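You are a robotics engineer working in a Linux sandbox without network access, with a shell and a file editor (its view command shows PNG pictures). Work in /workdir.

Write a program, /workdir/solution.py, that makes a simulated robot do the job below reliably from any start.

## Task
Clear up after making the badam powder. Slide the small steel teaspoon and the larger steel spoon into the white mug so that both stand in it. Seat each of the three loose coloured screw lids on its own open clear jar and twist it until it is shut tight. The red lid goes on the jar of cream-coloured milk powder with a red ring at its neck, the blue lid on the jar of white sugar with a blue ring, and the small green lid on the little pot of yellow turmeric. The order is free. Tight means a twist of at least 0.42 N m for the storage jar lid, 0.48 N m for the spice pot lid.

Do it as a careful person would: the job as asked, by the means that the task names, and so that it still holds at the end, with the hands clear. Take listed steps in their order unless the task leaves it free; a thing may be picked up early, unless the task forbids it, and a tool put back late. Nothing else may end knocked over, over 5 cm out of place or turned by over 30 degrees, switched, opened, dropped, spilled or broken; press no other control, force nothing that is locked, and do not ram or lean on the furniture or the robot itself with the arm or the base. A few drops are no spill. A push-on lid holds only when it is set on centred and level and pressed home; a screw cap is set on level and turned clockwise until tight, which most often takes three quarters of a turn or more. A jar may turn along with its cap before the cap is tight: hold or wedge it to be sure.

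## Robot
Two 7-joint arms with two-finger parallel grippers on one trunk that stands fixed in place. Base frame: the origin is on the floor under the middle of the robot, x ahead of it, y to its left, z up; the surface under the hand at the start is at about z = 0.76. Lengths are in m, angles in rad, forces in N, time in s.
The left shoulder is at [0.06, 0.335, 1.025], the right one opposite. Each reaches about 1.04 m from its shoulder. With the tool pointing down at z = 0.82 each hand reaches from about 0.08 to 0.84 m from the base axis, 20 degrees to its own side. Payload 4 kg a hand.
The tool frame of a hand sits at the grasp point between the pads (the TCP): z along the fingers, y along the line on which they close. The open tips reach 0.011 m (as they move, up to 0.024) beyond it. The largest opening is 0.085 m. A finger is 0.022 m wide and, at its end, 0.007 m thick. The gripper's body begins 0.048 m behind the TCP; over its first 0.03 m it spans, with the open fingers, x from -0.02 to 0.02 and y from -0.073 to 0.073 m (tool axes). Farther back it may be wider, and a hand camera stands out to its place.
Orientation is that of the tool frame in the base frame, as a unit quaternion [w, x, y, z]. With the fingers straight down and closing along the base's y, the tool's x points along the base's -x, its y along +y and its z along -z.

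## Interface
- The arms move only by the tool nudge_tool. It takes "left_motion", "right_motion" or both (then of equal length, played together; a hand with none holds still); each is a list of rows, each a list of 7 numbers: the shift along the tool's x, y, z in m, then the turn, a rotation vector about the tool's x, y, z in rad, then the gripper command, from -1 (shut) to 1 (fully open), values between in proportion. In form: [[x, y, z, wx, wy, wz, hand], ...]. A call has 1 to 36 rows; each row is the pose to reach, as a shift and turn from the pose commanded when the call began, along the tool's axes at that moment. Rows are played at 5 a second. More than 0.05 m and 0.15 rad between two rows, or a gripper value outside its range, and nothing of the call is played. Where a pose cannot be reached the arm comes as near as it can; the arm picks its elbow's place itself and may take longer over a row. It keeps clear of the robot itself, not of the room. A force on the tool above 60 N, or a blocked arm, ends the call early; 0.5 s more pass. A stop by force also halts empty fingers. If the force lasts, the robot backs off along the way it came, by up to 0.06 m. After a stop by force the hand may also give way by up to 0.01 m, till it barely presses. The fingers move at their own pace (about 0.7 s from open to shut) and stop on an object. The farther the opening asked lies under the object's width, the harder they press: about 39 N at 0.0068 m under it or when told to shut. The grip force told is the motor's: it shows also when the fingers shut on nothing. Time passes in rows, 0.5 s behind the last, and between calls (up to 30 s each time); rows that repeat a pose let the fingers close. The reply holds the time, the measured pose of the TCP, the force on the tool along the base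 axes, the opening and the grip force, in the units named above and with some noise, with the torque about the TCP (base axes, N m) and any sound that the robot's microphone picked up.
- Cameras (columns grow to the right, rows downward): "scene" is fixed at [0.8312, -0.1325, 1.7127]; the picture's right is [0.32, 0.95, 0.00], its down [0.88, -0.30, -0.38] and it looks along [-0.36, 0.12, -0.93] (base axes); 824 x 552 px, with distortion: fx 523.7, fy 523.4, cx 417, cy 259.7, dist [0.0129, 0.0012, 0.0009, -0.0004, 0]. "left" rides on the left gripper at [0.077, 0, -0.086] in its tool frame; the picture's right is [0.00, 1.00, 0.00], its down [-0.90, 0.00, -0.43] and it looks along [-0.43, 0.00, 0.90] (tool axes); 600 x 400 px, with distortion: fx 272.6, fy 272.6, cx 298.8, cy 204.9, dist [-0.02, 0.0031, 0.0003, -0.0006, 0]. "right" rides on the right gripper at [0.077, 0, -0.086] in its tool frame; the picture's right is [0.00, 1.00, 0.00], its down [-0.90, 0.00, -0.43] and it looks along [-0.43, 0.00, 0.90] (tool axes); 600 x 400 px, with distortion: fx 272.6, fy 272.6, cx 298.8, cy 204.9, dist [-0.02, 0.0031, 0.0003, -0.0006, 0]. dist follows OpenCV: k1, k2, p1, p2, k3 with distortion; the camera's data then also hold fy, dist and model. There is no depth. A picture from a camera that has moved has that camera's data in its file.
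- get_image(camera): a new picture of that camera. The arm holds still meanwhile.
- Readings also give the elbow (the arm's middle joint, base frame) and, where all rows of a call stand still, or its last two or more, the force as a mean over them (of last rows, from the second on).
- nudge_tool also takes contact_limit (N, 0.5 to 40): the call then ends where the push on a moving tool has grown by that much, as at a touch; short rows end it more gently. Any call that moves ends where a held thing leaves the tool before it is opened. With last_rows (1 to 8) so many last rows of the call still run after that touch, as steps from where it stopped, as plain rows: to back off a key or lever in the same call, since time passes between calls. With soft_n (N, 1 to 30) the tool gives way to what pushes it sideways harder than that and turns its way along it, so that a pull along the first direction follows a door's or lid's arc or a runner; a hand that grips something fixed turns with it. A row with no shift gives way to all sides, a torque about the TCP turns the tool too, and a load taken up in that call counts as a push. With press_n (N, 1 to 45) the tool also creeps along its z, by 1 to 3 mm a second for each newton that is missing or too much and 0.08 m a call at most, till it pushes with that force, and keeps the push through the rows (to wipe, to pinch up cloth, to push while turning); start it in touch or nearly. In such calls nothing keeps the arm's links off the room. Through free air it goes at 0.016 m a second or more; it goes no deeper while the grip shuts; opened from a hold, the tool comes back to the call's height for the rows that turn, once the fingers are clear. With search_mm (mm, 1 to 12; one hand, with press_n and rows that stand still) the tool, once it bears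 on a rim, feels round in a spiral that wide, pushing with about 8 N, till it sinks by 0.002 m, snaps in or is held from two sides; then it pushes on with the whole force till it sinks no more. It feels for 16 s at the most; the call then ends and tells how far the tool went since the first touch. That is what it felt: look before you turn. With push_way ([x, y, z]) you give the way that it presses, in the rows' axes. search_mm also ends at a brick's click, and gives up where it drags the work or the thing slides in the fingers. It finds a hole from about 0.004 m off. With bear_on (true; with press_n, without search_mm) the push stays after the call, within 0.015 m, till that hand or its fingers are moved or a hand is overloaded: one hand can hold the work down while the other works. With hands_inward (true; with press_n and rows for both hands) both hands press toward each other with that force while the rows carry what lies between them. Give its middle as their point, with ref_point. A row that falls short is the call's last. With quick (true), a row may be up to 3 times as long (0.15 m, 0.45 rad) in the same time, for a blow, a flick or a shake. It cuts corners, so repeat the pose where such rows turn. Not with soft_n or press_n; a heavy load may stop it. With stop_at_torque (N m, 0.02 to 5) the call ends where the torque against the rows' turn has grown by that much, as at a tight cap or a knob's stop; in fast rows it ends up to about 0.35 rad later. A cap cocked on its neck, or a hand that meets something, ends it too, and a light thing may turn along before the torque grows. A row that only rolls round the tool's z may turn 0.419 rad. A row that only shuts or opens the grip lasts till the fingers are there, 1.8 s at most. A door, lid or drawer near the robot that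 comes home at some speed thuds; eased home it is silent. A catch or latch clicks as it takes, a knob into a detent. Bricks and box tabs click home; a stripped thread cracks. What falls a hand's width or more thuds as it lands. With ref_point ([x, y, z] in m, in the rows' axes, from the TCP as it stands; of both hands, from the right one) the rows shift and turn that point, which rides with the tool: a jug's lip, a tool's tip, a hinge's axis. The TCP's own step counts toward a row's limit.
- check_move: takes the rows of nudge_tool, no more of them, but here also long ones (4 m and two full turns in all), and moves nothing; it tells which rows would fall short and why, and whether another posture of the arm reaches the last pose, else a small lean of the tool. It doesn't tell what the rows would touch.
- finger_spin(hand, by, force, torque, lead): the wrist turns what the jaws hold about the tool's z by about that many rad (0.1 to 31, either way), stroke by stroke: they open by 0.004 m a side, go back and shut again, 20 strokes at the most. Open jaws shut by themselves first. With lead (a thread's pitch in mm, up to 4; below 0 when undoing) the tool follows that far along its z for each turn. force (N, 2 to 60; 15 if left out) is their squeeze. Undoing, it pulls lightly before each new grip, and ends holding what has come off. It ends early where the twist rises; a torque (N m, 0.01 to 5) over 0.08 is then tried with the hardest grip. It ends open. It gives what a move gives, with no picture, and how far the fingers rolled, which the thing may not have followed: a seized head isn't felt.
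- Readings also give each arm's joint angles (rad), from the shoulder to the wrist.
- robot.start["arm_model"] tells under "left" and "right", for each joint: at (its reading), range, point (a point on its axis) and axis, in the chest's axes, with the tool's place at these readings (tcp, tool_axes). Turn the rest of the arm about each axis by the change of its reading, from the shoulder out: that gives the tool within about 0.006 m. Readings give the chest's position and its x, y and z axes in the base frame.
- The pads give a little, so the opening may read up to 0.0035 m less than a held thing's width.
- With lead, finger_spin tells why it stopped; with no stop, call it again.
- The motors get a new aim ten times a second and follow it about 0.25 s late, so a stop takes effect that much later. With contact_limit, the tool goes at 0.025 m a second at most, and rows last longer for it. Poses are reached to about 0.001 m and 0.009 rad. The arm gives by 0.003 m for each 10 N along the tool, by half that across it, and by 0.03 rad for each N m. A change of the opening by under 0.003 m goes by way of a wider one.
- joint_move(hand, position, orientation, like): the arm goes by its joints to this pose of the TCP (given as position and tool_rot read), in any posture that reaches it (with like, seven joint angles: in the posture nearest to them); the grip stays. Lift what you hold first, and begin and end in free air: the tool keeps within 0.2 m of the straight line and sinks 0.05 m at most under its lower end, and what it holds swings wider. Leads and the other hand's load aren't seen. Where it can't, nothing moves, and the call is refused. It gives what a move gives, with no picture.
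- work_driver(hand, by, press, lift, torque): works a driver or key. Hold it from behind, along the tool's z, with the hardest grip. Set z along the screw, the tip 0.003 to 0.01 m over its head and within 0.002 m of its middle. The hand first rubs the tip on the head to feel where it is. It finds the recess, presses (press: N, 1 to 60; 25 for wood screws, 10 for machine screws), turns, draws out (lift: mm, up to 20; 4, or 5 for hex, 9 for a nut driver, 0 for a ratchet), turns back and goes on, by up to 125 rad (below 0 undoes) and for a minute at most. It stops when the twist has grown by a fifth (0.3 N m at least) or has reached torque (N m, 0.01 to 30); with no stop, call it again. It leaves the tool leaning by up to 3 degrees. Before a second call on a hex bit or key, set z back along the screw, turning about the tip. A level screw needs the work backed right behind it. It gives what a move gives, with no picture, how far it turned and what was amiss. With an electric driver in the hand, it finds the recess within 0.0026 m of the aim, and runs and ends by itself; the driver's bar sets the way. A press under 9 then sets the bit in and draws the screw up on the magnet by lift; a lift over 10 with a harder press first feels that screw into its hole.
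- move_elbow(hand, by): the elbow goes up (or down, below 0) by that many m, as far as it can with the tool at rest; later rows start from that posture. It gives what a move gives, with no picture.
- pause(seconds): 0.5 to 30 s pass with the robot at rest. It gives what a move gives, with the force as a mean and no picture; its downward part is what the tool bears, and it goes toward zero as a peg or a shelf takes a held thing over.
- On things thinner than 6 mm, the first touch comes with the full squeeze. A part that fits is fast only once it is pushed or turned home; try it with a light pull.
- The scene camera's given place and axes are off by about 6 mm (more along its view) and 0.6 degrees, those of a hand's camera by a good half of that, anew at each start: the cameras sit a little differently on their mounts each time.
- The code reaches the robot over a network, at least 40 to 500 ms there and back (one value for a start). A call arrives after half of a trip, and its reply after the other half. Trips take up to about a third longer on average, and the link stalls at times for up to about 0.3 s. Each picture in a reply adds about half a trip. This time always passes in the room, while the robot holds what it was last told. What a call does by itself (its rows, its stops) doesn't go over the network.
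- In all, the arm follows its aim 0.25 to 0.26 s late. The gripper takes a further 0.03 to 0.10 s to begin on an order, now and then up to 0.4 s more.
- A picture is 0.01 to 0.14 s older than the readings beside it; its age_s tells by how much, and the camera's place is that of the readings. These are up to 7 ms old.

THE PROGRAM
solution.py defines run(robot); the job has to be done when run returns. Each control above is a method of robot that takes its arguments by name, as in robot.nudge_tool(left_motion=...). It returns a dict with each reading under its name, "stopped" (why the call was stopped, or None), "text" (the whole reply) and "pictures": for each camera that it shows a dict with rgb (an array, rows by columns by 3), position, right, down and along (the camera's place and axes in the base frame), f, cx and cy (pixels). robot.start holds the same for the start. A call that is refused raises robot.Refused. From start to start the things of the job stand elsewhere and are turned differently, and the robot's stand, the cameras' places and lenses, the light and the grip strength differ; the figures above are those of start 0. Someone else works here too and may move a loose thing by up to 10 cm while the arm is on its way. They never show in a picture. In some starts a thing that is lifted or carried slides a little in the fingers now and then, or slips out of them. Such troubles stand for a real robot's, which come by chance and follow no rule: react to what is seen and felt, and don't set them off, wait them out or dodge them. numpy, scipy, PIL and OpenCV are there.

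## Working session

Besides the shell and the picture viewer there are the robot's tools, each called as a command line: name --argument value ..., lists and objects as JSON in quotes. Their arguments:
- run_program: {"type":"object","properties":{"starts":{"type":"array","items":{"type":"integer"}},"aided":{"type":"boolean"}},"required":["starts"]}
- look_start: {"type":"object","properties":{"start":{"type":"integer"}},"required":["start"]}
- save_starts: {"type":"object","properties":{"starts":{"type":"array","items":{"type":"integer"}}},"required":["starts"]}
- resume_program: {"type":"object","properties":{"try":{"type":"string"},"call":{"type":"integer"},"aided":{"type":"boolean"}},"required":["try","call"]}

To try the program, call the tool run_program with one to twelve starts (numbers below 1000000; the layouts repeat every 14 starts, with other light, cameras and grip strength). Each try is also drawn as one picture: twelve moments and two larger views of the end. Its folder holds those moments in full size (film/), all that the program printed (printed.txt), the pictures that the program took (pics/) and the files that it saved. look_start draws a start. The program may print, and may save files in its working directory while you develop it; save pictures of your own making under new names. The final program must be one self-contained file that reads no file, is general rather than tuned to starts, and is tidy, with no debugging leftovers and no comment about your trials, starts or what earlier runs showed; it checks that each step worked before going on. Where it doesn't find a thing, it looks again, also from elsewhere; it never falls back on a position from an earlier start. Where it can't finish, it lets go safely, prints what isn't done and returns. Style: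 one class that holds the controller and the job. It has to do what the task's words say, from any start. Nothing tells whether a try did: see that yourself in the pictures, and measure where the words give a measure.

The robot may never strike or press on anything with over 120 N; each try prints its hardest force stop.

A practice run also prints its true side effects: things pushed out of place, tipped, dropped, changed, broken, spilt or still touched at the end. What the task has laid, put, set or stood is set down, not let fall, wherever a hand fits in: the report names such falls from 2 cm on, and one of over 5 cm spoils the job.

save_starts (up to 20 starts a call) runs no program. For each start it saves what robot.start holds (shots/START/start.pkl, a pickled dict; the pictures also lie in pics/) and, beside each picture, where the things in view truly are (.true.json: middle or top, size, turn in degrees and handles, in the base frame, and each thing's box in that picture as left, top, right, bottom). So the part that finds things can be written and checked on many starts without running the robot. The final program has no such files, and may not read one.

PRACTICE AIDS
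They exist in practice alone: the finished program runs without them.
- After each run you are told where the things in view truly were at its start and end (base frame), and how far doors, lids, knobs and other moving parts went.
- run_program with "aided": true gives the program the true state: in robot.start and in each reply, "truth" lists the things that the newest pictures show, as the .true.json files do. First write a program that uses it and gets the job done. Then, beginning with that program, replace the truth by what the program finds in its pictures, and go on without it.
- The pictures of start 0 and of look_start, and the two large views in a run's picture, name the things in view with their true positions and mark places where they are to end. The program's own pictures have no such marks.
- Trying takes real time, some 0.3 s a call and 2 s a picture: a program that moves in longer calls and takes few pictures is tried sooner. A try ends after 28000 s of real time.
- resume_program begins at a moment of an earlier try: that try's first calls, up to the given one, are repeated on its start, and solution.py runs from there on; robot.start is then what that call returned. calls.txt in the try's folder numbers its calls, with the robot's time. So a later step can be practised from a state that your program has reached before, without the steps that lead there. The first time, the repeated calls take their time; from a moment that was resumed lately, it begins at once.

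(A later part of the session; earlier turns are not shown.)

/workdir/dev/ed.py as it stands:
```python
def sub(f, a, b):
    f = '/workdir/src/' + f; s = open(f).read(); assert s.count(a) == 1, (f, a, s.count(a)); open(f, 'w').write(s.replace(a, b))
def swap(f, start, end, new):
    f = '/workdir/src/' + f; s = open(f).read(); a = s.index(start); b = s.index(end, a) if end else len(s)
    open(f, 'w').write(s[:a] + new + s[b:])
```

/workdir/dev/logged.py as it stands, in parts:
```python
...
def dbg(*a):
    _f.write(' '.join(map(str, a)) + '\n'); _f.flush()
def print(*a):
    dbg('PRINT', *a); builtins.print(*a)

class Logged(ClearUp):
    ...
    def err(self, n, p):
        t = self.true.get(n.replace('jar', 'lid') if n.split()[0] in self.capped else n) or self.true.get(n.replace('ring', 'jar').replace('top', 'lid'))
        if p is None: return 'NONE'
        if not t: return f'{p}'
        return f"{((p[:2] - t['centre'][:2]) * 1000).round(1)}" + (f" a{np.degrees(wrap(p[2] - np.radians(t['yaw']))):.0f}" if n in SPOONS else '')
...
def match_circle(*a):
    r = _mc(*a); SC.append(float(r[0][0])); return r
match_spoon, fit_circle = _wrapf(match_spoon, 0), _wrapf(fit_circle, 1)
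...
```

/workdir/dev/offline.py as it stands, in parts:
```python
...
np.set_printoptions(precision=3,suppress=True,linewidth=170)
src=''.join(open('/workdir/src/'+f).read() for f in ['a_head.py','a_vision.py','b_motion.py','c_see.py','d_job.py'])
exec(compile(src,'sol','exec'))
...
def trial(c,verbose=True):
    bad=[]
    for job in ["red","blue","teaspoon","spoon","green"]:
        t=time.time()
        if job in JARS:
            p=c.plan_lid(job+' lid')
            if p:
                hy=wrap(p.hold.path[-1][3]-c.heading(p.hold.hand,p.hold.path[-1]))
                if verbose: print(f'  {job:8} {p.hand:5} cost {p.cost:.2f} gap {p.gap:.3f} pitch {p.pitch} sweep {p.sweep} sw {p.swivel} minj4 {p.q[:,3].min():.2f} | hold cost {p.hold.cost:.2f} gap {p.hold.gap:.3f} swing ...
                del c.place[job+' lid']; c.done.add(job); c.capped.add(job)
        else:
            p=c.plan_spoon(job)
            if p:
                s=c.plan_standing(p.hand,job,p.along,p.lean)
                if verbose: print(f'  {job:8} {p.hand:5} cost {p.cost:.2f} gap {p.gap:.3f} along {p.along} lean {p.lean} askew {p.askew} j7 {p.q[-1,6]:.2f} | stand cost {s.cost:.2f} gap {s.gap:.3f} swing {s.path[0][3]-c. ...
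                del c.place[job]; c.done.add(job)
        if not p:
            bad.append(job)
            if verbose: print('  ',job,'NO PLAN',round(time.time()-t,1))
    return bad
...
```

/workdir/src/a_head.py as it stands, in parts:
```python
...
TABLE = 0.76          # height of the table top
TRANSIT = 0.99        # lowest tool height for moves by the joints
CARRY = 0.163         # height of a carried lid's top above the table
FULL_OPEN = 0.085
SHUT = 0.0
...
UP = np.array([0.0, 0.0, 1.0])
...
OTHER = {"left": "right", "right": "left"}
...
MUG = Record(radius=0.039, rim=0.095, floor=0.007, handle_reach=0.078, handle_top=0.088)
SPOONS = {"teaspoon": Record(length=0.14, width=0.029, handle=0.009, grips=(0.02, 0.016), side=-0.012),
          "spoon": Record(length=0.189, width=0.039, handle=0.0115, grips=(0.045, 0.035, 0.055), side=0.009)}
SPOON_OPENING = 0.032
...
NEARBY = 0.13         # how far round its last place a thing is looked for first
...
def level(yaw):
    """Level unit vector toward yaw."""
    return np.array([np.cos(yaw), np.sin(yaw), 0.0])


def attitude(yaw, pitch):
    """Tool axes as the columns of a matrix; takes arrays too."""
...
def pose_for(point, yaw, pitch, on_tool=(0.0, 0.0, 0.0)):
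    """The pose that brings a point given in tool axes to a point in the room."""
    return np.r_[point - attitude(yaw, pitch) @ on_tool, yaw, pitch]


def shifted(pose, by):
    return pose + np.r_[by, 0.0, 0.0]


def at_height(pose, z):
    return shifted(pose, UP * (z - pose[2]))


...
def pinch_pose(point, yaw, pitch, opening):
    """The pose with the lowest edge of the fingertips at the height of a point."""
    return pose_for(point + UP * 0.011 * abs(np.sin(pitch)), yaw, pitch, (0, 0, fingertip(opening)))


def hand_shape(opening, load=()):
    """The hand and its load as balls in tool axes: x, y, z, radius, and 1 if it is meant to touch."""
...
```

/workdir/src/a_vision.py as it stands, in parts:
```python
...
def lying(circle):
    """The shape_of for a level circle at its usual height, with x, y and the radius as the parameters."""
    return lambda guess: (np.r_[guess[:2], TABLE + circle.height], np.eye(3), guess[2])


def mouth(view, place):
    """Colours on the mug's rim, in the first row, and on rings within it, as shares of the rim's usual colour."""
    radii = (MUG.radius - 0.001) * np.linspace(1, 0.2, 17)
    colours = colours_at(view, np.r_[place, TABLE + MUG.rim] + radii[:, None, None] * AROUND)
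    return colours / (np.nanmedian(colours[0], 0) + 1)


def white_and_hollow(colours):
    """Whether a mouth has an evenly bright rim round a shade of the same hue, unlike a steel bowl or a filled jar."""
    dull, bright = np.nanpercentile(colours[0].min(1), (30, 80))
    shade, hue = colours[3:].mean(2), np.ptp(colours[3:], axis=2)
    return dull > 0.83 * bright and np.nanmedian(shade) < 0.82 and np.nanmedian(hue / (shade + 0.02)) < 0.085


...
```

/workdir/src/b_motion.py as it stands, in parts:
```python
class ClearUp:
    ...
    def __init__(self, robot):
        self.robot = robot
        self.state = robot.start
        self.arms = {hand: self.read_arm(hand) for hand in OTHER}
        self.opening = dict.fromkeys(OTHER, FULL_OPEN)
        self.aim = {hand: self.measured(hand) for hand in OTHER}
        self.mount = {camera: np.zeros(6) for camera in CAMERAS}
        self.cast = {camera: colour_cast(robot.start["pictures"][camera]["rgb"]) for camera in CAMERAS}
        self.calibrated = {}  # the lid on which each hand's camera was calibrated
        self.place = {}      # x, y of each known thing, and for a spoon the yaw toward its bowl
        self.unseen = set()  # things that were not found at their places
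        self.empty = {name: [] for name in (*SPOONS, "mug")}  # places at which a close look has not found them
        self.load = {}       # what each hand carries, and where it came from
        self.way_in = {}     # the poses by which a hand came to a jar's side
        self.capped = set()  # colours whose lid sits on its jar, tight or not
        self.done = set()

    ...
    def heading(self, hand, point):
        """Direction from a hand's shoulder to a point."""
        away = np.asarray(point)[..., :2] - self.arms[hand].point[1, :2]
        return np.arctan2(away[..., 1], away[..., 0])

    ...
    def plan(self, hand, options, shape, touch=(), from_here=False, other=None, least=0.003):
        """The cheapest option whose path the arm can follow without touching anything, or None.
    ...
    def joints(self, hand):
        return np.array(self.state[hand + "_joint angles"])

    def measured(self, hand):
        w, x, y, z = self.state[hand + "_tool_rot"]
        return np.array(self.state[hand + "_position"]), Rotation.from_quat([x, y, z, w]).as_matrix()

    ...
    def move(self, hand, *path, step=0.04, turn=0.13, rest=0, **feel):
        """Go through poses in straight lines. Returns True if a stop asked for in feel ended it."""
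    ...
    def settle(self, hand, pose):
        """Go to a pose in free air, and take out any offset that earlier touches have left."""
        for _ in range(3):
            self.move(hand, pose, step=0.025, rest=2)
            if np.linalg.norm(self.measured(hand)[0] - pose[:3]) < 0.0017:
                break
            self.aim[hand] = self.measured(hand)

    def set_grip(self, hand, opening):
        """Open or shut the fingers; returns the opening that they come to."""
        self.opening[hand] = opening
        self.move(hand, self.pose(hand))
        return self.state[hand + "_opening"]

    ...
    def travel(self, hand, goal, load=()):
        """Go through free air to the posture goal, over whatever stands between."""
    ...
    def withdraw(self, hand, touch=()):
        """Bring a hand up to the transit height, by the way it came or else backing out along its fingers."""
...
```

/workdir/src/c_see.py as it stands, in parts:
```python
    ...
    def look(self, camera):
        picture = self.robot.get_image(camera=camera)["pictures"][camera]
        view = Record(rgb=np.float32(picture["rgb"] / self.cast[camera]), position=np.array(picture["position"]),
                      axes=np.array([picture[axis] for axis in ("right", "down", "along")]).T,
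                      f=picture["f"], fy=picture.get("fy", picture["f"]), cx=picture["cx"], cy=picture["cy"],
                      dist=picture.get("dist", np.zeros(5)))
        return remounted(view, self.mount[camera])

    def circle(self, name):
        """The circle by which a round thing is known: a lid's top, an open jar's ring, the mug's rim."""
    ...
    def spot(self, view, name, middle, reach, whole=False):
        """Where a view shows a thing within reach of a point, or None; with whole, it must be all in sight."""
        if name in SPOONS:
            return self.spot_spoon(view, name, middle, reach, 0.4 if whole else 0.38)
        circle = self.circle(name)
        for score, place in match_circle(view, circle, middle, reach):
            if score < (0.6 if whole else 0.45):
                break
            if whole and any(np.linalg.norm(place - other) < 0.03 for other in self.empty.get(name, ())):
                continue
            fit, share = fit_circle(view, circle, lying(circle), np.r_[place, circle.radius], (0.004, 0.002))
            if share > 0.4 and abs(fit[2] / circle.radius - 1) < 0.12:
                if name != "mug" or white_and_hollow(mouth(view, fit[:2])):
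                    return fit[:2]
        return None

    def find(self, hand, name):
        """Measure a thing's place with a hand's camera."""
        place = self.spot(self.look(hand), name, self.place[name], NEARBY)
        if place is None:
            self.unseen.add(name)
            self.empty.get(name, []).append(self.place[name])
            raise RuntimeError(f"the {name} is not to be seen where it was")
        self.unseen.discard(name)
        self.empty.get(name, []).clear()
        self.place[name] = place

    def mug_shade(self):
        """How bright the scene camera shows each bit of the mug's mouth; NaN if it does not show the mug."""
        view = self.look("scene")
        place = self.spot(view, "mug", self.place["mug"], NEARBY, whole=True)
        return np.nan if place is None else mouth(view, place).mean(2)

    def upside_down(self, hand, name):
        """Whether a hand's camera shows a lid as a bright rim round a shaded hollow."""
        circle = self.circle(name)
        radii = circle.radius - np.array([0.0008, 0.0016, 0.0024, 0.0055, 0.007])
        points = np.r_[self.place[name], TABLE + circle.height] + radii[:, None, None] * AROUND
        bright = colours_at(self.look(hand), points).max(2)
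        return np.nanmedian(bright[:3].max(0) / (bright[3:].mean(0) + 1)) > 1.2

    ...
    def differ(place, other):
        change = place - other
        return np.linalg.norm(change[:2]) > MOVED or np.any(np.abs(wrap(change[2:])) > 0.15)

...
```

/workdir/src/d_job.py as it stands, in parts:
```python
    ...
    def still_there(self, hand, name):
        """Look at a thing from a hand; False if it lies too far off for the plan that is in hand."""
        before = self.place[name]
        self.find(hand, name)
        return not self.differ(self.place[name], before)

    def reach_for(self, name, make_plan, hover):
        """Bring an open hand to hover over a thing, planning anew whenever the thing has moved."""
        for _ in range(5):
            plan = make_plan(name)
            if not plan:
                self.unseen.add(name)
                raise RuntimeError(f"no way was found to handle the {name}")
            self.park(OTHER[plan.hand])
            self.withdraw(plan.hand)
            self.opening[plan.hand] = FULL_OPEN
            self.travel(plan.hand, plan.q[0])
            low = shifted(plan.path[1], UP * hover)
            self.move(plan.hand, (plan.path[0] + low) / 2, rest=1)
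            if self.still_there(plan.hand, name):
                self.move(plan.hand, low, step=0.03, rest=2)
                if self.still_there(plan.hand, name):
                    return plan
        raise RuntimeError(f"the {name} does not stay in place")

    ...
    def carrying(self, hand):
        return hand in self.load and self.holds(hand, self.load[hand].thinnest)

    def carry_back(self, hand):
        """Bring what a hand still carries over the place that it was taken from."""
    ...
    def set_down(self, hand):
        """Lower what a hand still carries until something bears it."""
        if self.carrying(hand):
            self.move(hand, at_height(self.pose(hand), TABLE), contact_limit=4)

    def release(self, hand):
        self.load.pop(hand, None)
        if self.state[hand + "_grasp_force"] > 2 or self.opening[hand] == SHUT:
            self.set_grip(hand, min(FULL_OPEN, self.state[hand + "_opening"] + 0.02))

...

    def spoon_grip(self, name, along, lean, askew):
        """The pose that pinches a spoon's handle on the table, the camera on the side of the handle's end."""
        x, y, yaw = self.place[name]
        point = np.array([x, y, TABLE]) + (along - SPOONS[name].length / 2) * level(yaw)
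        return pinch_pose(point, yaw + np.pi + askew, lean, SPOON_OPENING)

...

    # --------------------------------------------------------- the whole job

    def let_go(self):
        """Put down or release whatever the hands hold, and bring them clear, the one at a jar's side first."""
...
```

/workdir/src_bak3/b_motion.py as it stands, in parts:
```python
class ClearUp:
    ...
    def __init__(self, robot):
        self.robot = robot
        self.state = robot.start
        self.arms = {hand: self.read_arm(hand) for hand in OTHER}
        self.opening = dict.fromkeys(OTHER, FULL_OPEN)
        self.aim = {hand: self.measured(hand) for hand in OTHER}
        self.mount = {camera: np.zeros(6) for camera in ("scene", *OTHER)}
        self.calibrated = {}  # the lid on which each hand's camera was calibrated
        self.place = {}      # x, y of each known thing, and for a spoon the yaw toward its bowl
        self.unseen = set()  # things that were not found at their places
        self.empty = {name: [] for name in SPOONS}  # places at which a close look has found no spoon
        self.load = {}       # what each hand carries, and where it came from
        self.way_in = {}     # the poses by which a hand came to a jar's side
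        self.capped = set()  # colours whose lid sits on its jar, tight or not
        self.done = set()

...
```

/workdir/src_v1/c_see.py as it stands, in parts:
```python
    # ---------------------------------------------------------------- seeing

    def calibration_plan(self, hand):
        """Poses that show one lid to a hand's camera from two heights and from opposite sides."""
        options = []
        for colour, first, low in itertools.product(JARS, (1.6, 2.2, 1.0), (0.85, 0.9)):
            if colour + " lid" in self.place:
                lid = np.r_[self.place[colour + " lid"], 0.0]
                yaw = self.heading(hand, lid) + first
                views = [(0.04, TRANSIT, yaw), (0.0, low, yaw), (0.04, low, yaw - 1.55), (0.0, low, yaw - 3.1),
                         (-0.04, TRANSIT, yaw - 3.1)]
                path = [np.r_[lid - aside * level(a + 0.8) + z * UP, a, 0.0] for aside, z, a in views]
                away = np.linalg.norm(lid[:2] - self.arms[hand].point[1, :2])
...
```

View /tmp/m.png

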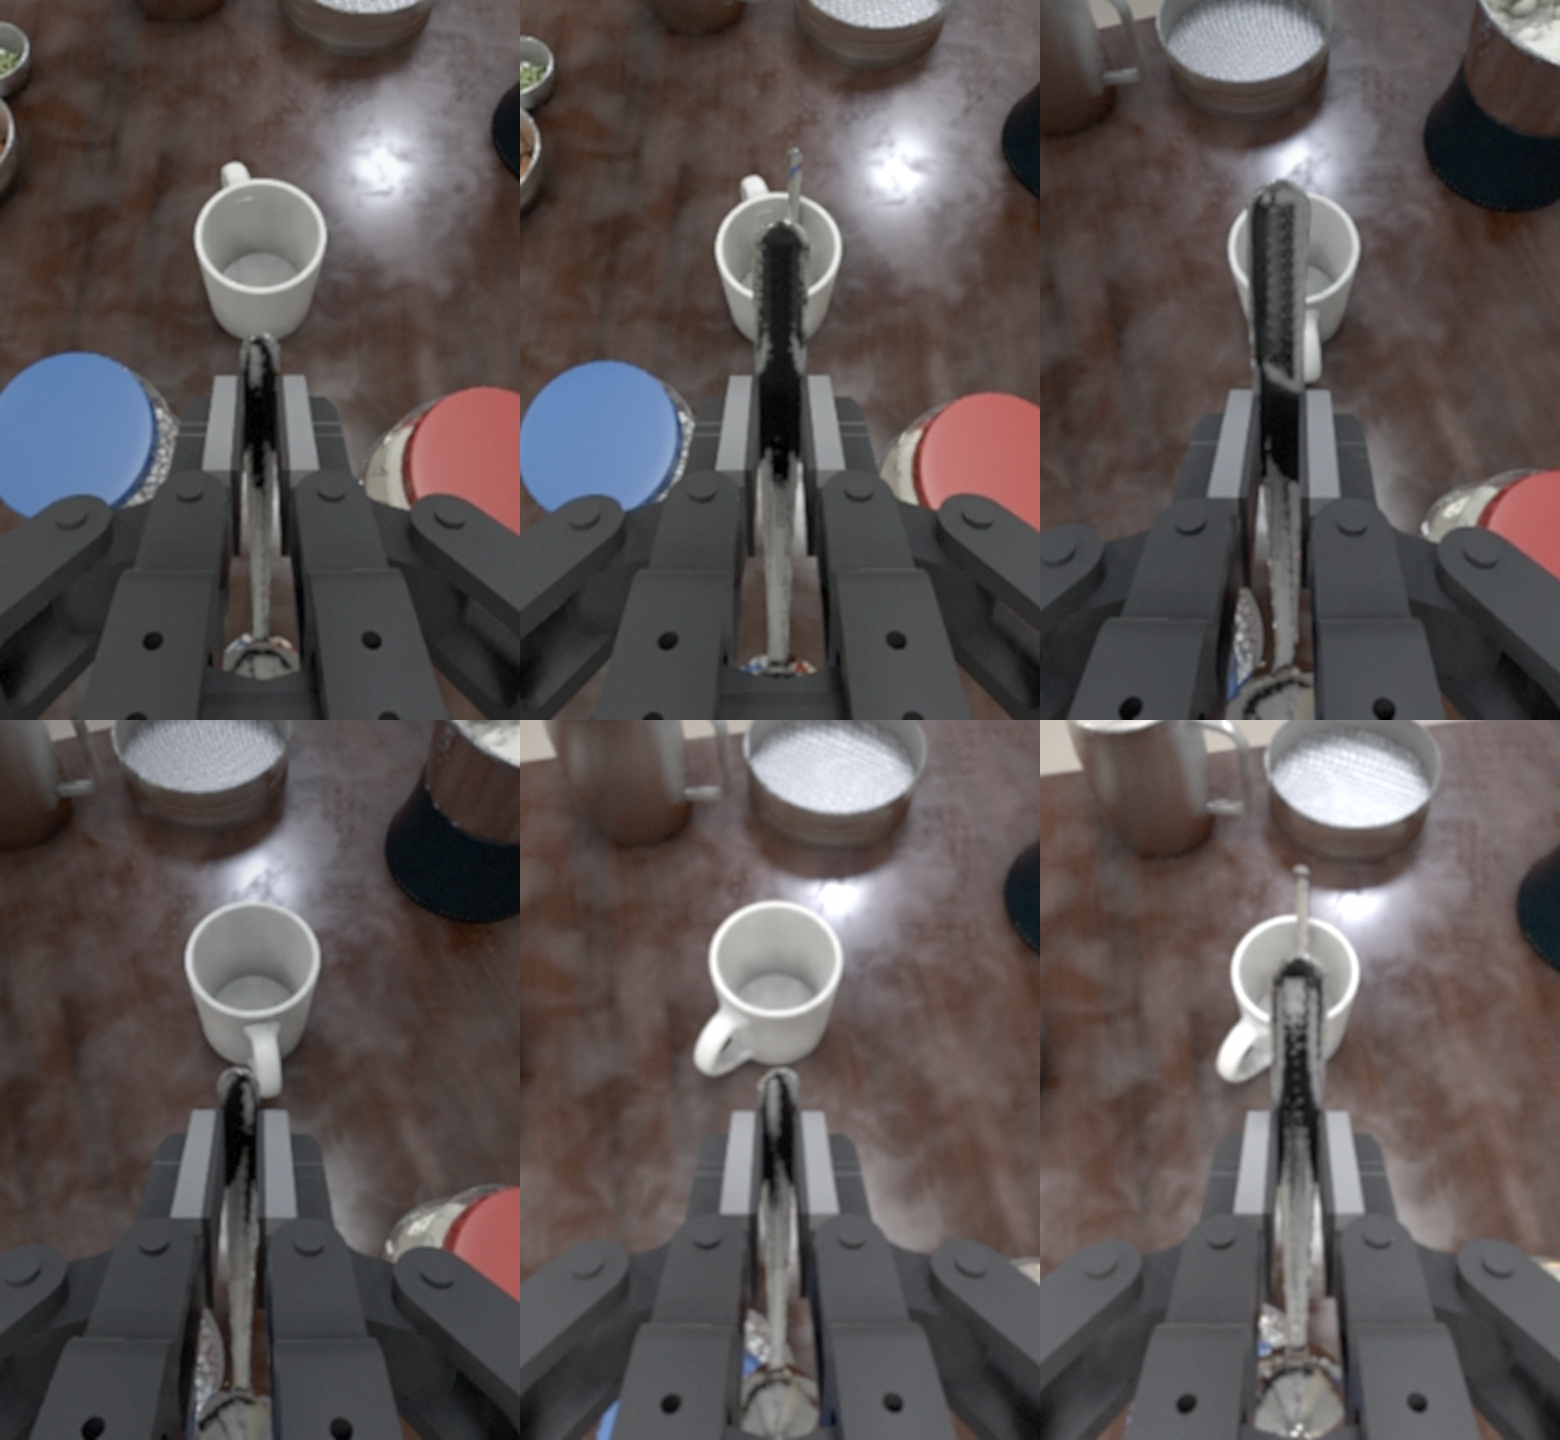

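```bash
cd /workdir/dev && cat > /tmp/e.py <<'E'
exec(open('/workdir/dev/ed.py').read())
sub('b_motion.py','''        self.empty = {name: [] for name in (*SPOONS, "mug")}  # places at which a close look has not found them''',
'''        self.empty = {name: [] for name in SPOONS}  # places at which a close look has found no spoon''')
swap('c_see.py','''        for score, place in match_circle(view, circle, middle, reach):''','''    def upside_down''','''        for score, place in match_circle(view, circle, middle, reach):
            if score < (0.3 if circle.kind == "ring" else 0.45) + 0.15 * whole:
                break
            fit, share = fit_circle(view, circle, lying(circle), np.r_[place, circle.radius], (0.004, 0.002))
            expected = not whole and not self.differ(fit[:2], middle)
            if share > 0.4 and abs(fit[2] / circle.radius - 1) < 0.12:
                if name != "mug" or expected or white_and_hollow(mouth(view, fit[:2])):
                    return fit[:2]
        return None

    def find(self, hand, name):
        """Measure a thing's place with a hand's camera, if need be from a little higher."""
        place, here = self.spot(self.look(hand), name, self.place[name], NEARBY), self.pose(hand)
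        if place is None:
            self.move(hand, shifted(here, UP * 0.04), step=0.02, rest=3)
            place = self.spot(self.look(hand), name, self.place[name], NEARBY)
            self.move(hand, here, step=0.02)
        if place is None:
            self.unseen.add(name)
            self.empty.get(name, []).append(self.place[name])
            raise RuntimeError(f"the {name} is not to be seen where it was")
        self.unseen.discard(name)
        self.place[name] = place

    def mug_mouth(self):
        """Where the scene camera shows the mug and how bright each bit of its mouth, or None."""
        view = self.look("scene")
        place = self.spot(view, "mug", self.place["mug"], NEARBY, whole=True)
        return None if place is None else Record(place=place, shade=mouth(view, place).mean(2))

''')
swap('d_job.py','    def spoon_grip(','    # --------------------------------------------------------- the whole job','''    def spoon_grip(self, name, hold):
        """The pose that pinches a spoon's handle on the table.

        A hold says how far along from the handle's end, with how much lean, and how far askew:
        at 0 the camera is on the side of the handle's end, at half a turn on the side of the bowl.
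        """
        x, y, yaw = self.place[name]
        point = np.array([x, y, TABLE]) + (hold.along - SPOONS[name].length / 2) * level(yaw)
        return pinch_pose(point, yaw + np.pi + hold.askew, hold.lean, SPOON_OPENING)

    @staticmethod
    def spoon_on_tool(name, hold):
        """Balls in tool axes that cover a held spoon, from its tip over its middle to its handle's end."""
        spoon, way = SPOONS[name], np.sign(np.cos(hold.askew))
        line = np.array([[way * (hold.along - spoon.length * share), 0, 0.011] for share in (1, 0.8, 0.5, 0.25, 0)])
        line = (line - pinch_pose(np.zeros(3), 0.0, hold.lean, SPOON_OPENING)[:3]) @ attitude(0.0, hold.lean)
        return np.c_[line, [0.008, spoon.width / 2, 0.01, 0.008, 0.008]]

    def plan_pinch(self, hand, name, alongs, leans, askews):
        """The best hold on a spoon for which a hand has room; alongs come in the order of preference."""
        options = []
        for (rank, along), lean, askew in itertools.product(enumerate(alongs), leans, askews):
            hold = Record(cost=0.4 * rank + 6 * abs(lean) + 3 * abs(np.sin(askew)), along=along, lean=lean, askew=askew)
            grip = self.spoon_grip(name, hold)
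            hold.path = [at_height(grip, TRANSIT + 0.02), grip]
            options.append(hold)
        return self.plan(hand, options, hand_shape(SPOON_OPENING), [name])

    def standing_path(self, name, tip, yaw, pitch):
        """Poses that show the mug to the camera and bring a spoon's tip over its mouth and to its floor."""
        middle, side = np.r_[self.place["mug"], TABLE], SPOONS[name].side * level(yaw + np.pi / 2)
        points = [middle + side / 2 + UP * CARRY, middle + side / 2 + UP * (MUG.rim + 0.015),
                  middle + side - 0.014 * level(yaw) + UP * MUG.floor]
        view = at_height(np.r_[middle - 0.16 * level(yaw), yaw, 0.8], pose_for(points[0], yaw, 0.8, tip)[2] + 0.01)
        return [view] + [pose_for(point, yaw, pitch, tip) for point in points]

    def plan_standing(self, name, hold):
        balls, options = self.spoon_on_tool(name, hold), []
        for swing, slant in itertools.product((0, -0.25, 0.25, -0.5, 0.5, -0.8, 0.8), (0.3, 0.18, 0.42)):
            yaw, pitch = self.heading(hold.hand, self.place["mug"]) + swing, np.pi / 2 - slant
            path = self.standing_path(name, balls[0, :3], yaw, pitch)
            path.append(shifted(path[-1], -0.04 * attitude(yaw, pitch)[:, 2]))
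            options.append(Record(cost=abs(swing) + 3 * abs(slant - 0.3), path=path, tip=balls[0, :3]))
        return self.plan(hold.hand, options, hand_shape(0.02, balls), ["mug"])

    def plan_spoon(self, name):
        """An upright hold near the handle's end, by either hand, with which a spoon can be stood in the mug."""
        holds = [self.plan_pinch(hand, name, SPOONS[name].grips, (0.0,), (0.0, -0.15, 0.15)) for hand in OTHER]
        pairs = [(hold, self.plan_standing(name, hold)) for hold in holds if hold]
        costs = [(hold.cost + standing.cost, hold) for hold, standing in pairs if standing]
        return min(costs, key=lambda pair: pair[0])[1] if costs else None

    def plan_any_hold(self, name):
        """A hold by either hand anywhere on a spoon's handle, best at the spoon's middle."""
        alongs = SPOONS[name].length * np.array([0.53, 0.43, 0.33, 0.23, 0.13])
        askews = [turn + off for turn in (0.0, np.pi) for off in (0.0, -0.3, 0.3, -0.6, 0.6)]
        for leans in ((0.0,), (-0.2, 0.2), (-0.4, 0.4, -0.6, 0.6)):
            holds = [hold for hold in (self.plan_pinch(hand, name, alongs, leans, askews) for hand in OTHER) if hold]
            if holds:
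                return min(holds, key=lambda hold: hold.cost)
        return None

    def take_spoon(self, name, make_plan):
        """Feel the fingertips down onto the table on both sides of a spoon's handle, ease them shut and lift it."""
        hold = self.reach_for(name, make_plan, hover=0.11)
        hand, grip = hold.hand, self.spoon_grip(name, hold)
        self.set_grip(hand, SPOON_OPENING + 0.015 * abs(np.sin(hold.askew)))
        self.settle(hand, shifted(grip, UP * 0.02))
        self.move(hand, shifted(grip, -UP * 0.008), contact_limit=2)
        if self.measured(hand)[0][2] > grip[2] + 0.003:
            raise RuntimeError(f"the fingers did not get down beside the {name}")
        for spare in (0.008, 0.003, -0.001, -0.005):
            with suppress(RuntimeError):  # a first light touch may be reported as a lost hold
                self.set_grip(hand, SPOONS[name].handle + spare)
        self.set_grip(hand, SHUT)
        del self.place[name]
        self.load[hand] = Record(home=at_height(grip, hold.path[0][2]), posture=None, thinnest=0.0015,
                                 balls=self.spoon_on_tool(name, hold))
        self.lift_spoon(hand, name)
        return hold

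    def lift_spoon(self, hand, name):
        load = self.load[hand]
        self.move(hand, shifted(self.pose(hand), UP * 0.015), step=0.006)
        if not self.carrying(hand):
            raise RuntimeError(f"the fingers missed the {name}")
        load.width = self.state[hand + "_opening"]
        self.move(hand, load.home, step=0.03)
        load.posture = self.joints(hand)

    def keeps_spoon(self, hand, name):
        """Whether a spoon still lies in the fingers as it was lifted.

        One that has rolled onto its edge may hang down, so it is straightened on the table and lifted again.
        """
        if not self.carrying(hand):
            raise RuntimeError(f"the {name} has left the fingers")
        if self.holds(hand, self.load[hand].width - 0.003):
            return True
        self.carry_back(hand)
        self.set_down(hand)
        self.lift_spoon(hand, name)
        return False

    def lay_aside(self, name):
        """Take a spoon out of a tight spot and lay it crosswise on the free table in front of the robot."""
        hold = self.take_spoon(name, self.plan_any_hold)
        hand, load, options = hold.hand, self.load[hold.hand], []
        for x, y, yaw in itertools.product((0.5, 0.46), np.linspace(-0.15, 0.35, 11), (-np.pi / 2, np.pi / 2)):
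            pose = pose_for(np.array([x, y, TABLE + 0.011]), yaw, hold.lean, load.balls[2, :3])
            options.append(Record(cost=3 * np.linalg.norm((pose - load.home)[:2]),
                                  path=[at_height(pose, load.home[2]), pose]))
        way = self.plan(hand, options, hand_shape(FULL_OPEN, load.balls + [0, 0, 0, 0.035]))
        if not way:
            raise RuntimeError(f"there is no free place for the {name}")
        self.travel(hand, way.q[0], load.balls)
        load.home, load.posture = way.path[0], None
        self.move(hand, shifted(way.path[1], UP * 0.05), step=0.03)
        self.set_down(hand)
        self.release(hand)
        self.move(hand, load.home, step=0.03)
        tip, _, middle = (way.path[1][:3] + load.balls[:3, :3] @ attitude(*way.path[1][3:]).T)[:, :2]
        self.place[name] = np.r_[middle, np.arctan2(*(tip - middle)[::-1])]

    def slide_in(self, name, hold):
        """Carry the held spoon to the mug, lower it until its tip is felt to stand on the floor, and let go."""
        hand = hold.hand
        for _ in range(5):
            standing = self.plan_standing(name, hold)
            if not standing:
                raise RuntimeError("this hand cannot reach into the mug")
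            self.keeps_spoon(hand, name)
            self.travel(hand, standing.q[0], self.load[hand].balls)
            if not (self.keeps_spoon(hand, name) and self.still_there(hand, "mug")):
                continue
            view, above, rim, floor = self.standing_path(name, standing.tip, *standing.path[-1][3:])
            self.move(hand, above, shifted(rim, UP * 0.01), step=0.03, rest=1)
            self.move(hand, rim, floor, shifted(floor, -UP * 0.012), contact_limit=2)
            if self.measured(hand)[0][2] < floor[2] + 0.025:
                break
            self.move(hand, rim, above, view, step=0.02)
        else:
            raise RuntimeError(f"the {name} does not go into the mug")
        del self.load[hand]
        self.done.add(name)
        self.set_grip(hand, SPOON_OPENING)
        self.move(hand, self.pose(hand), rest=2)
        self.withdraw(hand, ["mug"])

    def stand_spoon(self, name):
        """Put a spoon into the mug. However it got there, it is in if it darkens a part of the mug's mouth."""
        before = self.mug_mouth()
        if not self.plan_spoon(name):
            self.lay_aside(name)
        hold = self.take_spoon(name, self.plan_spoon)
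        try:
            self.slide_in(name, hold)
        finally:
            self.let_go()
            after = self.mug_mouth()
            if before and after and not self.differ(before.place, after.place):
                darkened = np.mean(after.shade < 0.85 * before.shade) > 0.015
                (self.done.add if darkened else self.done.discard)(name)

''')
swap('../dev/logged.py',"    def mug_shade(self):","    def reach_for(","""    def mug_mouth(self):
        s = super().mug_mouth(); last = getattr(self, 'last_shade', None)
        dbg('     darker', s and last and np.mean(s.shade < 0.85 * last.shade)); self.last_shade = s; return s
    def lay_aside(self, n):
        dbg('--- aside', n); super().lay_aside(n); dbg('--- laid', self.err(n, self.place[n]))
""")
sub('../dev/offline.py',"s=c.plan_standing(p.hand,job,p.along,p.lean)","s=c.plan_standing(job,p)")
sub('../dev/offline.py',"""            p=c.plan_spoon(job)
            if p:""","""            p=c.plan_spoon(job)
            if not p:
                p=c.plan_any_hold(job)
                if p:
                    if verbose: print(f'  {job:8} {p.hand:5} ASIDE cost {p.cost:.2f} gap {p.gap:.3f} along {p.along:.3f} lean {p.lean} askew {p.askew:.2f} t {time.time()-t:.1f}')
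                    del c.place[job]; c.done.add(job)
            else:""")
E
python3 /tmp/e.py && ./build.sh dev/logged.py && awk 'length>120' ../src/*.py; python3 offline.py 0 1 2 3 4 5 6 7 8 9 10 11 12 13 | grep -i "spoon\|^[0-9]" | cut -c1-150; cat displace.py
```

```text
built 1544
0 [-0.708 -0.222 -0.064  2.034 -0.18   1.134  0.705]
  teaspoon left  ASIDE cost 3.84 gap 0.010 along 0.074 lean -0.2 askew 2.54 t 1.2
  spoon    left  cost 0.00 gap 0.020 along 0.045 lean 0.0 askew 0.0 j7 -0.61 | stand cost 0.00 gap 0.036 swing 0.00 pitch 0.80 t 0.4
1 [-0.709 -0.222 -0.064  2.035 -0.18   1.134  0.705]
  teaspoon left  cost 0.00 gap 0.040 along 0.02 lean 0.0 askew 0.0 j7 0.82 | stand cost 0.61 gap 0.020 swing 0.25 pitch 0.80 t 0.4
  spoon    left  cost 0.00 gap 0.040 along 0.045 lean 0.0 askew 0.0 j7 1.52 | stand cost 0.25 gap 0.022 swing 0.25 pitch 0.80 t 0.2
2 [-0.706 -0.22  -0.065  2.033 -0.18   1.133  0.702]
  teaspoon right cost 0.00 gap 0.040 along 0.02 lean 0.0 askew 0.0 j7 1.96 | stand cost 0.09 gap 0.017 swing 0.00 pitch 0.80 t 0.3
  spoon    left  cost 0.00 gap 0.033 along 0.045 lean 0.0 askew 0.0 j7 0.05 | stand cost 0.00 gap 0.037 swing 0.00 pitch 0.80 t 0.3
3 [-0.709 -0.232 -0.063  2.04  -0.181  1.138  0.707]
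  teaspoon left  cost 0.00 gap 0.036 along 0.02 lean 0.0 askew 0.0 j7 -1.11 | stand cost 0.09 gap 0.017 swing 0.00 pitch 0.80 t 0.3
  spoon    left  cost 0.38 gap 0.040 along 0.045 lean 0.0 askew 0.0 j7 -1.34 | stand cost 0.00 gap 0.037 swing 0.00 pitch 0.80 t 0.2
4 [-0.71  -0.227 -0.063  2.038 -0.181  1.136  0.708]
  teaspoon left  cost 0.00 gap 0.040 along 0.02 lean 0.0 askew 0.0 j7 0.21 | stand cost 0.09 gap 0.017 swing 0.00 pitch 0.80 t 0.3
  spoon    left  cost 0.02 gap 0.040 along 0.045 lean 0.0 askew 0.0 j7 2.71 | stand cost 0.00 gap 0.035 swing 0.00 pitch 0.80 t 0.3
5 [-0.71  -0.224 -0.064  2.035 -0.181  1.135  0.706]
  teaspoon left  cost 0.00 gap 0.030 along 0.02 lean 0.0 askew 0.0 j7 -0.61 | stand cost 0.09 gap 0.017 swing 0.00 pitch 0.80 t 0.3
  spoon    left  ASIDE cost 0.00 gap 0.025 along 0.100 lean 0.0 askew 0.00 t 0.2
6 [-0.71  -0.225 -0.064  2.036 -0.181  1.135  0.707]
  teaspoon left  cost 0.00 gap 0.040 along 0.02 lean 0.0 askew 0.0 j7 0.35 | stand cost 0.09 gap 0.017 swing 0.00 pitch 0.80 t 0.3
  spoon    left  cost 0.14 gap 0.040 along 0.045 lean 0.0 askew 0.0 j7 1.41 | stand cost 0.00 gap 0.037 swing 0.00 pitch 0.80 t 0.3
7 [-0.711 -0.227 -0.063  2.037 -0.181  1.136  0.708]
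  teaspoon left  cost 0.00 gap 0.040 along 0.02 lean 0.0 askew 0.0 j7 0.69 | stand cost 0.09 gap 0.017 swing 0.00 pitch 0.80 t 0.3
  spoon    left  cost 0.24 gap 0.040 along 0.045 lean 0.0 askew 0.0 j7 2.65 | stand cost 0.00 gap 0.032 swing 0.00 pitch 0.80 t 0.3
8 [-0.709 -0.224 -0.064  2.035 -0.181  1.134  0.706]
  teaspoon left  cost 0.00 gap 0.022 along 0.02 lean 0.0 askew 0.0 j7 -0.35 | stand cost 0.36 gap 0.020 swing 0.00 pitch 0.80 t 0.2
  spoon    right cost 0.00 gap 0.040 along 0.045 lean 0.0 askew 0.0 j7 1.33 | stand cost 0.00 gap 0.035 swing 0.00 pitch 0.80 t 0.3
9 [-0.71  -0.224 -0.064  2.036 -0.181  1.134  0.706]
  teaspoon left  cost 0.00 gap 0.040 along 0.02 lean 0.0 askew 0.0 j7 -2.39 | stand cost 0.36 gap 0.020 swing 0.00 pitch 0.80 t 0.3
  spoon    right cost 0.00 gap 0.040 along 0.045 lean 0.0 askew 0.0 j7 1.92 | stand cost 0.36 gap 0.020 swing 0.00 pitch 0.80 t 0.4
10 [-0.71  -0.224 -0.064  2.036 -0.181  1.135  0.707]
  teaspoon left  cost 0.24 gap 0.040 along 0.02 lean 0.0 askew 0.0 j7 2.69 | stand cost 0.09 gap 0.017 swing 0.00 pitch 0.80 t 0.3
  spoon    left  cost 0.00 gap 0.040 along 0.045 lean 0.0 askew 0.0 j7 2.55 | stand cost 0.00 gap 0.032 swing 0.00 pitch 0.80 t 0.3
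11 [-0.71  -0.23  -0.063  2.039 -0.181  1.137  0.708]
  teaspoon right cost 0.10 gap 0.040 along 0.02 lean 0.0 askew 0.0 j7 2.58 | stand cost 0.89 gap 0.017 swing 0.80 pitch 0.80 t 0.6
  spoon    right cost 0.00 gap 0.040 along 0.045 lean 0.0 askew 0.0 j7 -0.88 | stand cost 0.64 gap 0.015 swing 0.25 pitch 0.80 t 0.5
12 [-0.708 -0.221 -0.065  2.034 -0.18   1.133  0.704]
  teaspoon right cost 0.00 gap 0.040 along 0.02 lean 0.0 askew 0.0 j7 -2.18 | stand cost 0.09 gap 0.017 swing 0.00 pitch 0.80 t 0.2
  spoon    left  cost 0.10 gap 0.040 along 0.045 lean 0.0 askew 0.0 j7 2.59 | stand cost 0.13 gap 0.017 swing 0.00 pitch 0.80 t 0.2
13 [-0.71  -0.226 -0.063  2.036 -0.181  1.136  0.707]
  teaspoon left  cost 0.26 gap 0.040 along 0.02 lean 0.0 askew 0.0 j7 -2.68 | stand cost 0.09 gap 0.017 swing 0.00 pitch 0.80 t 0.2
  spoon    left  cost 0.00 gap 0.032 along 0.045 lean 0.0 askew 0.0 j7 -0.59 | stand cost 0.00 gap 0.037 swing 0.00 pitch 0.80 t 0.2
exec(open('/workdir/dev/offline.py').read().split("if __name__")[0])
rng=np.random.default_rng(int(sys.argv[1])); names=sys.argv[3].split(',')
def free(c,name):
    mine={name:c.place[name]}; P=c.place; c.place=mine; a=c.obstacles()[1:]; c.place={k:v for k,v in P.items() if k!=name}; b=c.obstacles()[1:]; c.place=P
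    b=np.r_[b,[[0.715,-0.33,0.06,0,0]]]
    return (cdist(a[:,:2],b[:,:2])-a[:,2:3]-b[:,2]).min()>0.005 and P[name][0]>0.38
t0=time.time()
while time.time()-t0<float(sys.argv[2]):
    s=int(rng.integers(14)); c=make(s); name=names[rng.integers(len(names))].replace('_',' ')
    a=rng.uniform(0,6.28); d=rng.uniform(0.04,0.10)
    c.place[name]=c.place[name].copy(); c.place[name][:2]+=d*level(a)[:2]
    if not free(c,name): continue
    job=name.split()[0]
    def ok(job): return c.plan_lid(job+' lid') if job in JARS else c.plan_spoon(job if job!='mug' else 'spoon')
    p=ok(job); late=None
    if not p:
        for j in JOBS:
            if j!=job and not (job=='mug' and j=='spoon'):
                c.done.add(j); c.place.pop(j+' lid' if j in JARS else j); c.capped.add(j)
        late=ok(job)
    q=p or late
    print(s,name,c.place[name].round(3),'ok' if p else 'LATE' if late else 'NOPLAN', q and (q.hand,getattr(q,'pitch',None),getattr(q,'lean',None),round(q.gap,3)),flush=True)
```

```bash
cd /workdir; ls; ls dev src; wc -l solution.py src/*.py; cat dev/build.sh
```

```text
__pycache__
dev
pics
runs
shots
show_truth.py
solution.py
src
src_bak1
src_bak2
src_bak3
src_v1
start0
dev:
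aided.py
base.py
build.sh
cam.py
carries.py
cast.py
displace.py
e1.py
e2.py
e3.py
e4.py
e5.py
e6.py
e7.py
e8.py
ed.py
flipplan.py
kin.py
logged.py
mont.py
moves.py
mugcrop.py
mugfeat.py
mugfeat2.py
mugtest.py
offline.py
ortho.py
peaks2.py
picof.py
replay.py
resume.py
ringdata.py
ringeval.py
seg.sh
show.sh
slides.py
spoonreg.py
summ.py
updown.py
vis.py
why.py
x1.py
x2.py
x3.py
y1.py
y2.py
y3.py
z1.py

src:
a_head.py
a_vision.py
b_motion.py
c_see.py
d_job.py
  1544 solution.py
   107 src/a_head.py
   242 src/a_vision.py
   300 src/b_motion.py
   210 src/c_see.py
   582 src/d_job.py
  2985 total
#!/bin/bash
cd /workdir; cat src/a_head.py src/a_vision.py <(printf "\n\n") src/b_motion.py src/c_see.py src/d_job.py "$@" > solution.py; python3 -m py_compile solution.py && echo built $(wc -l < solution.py)
```

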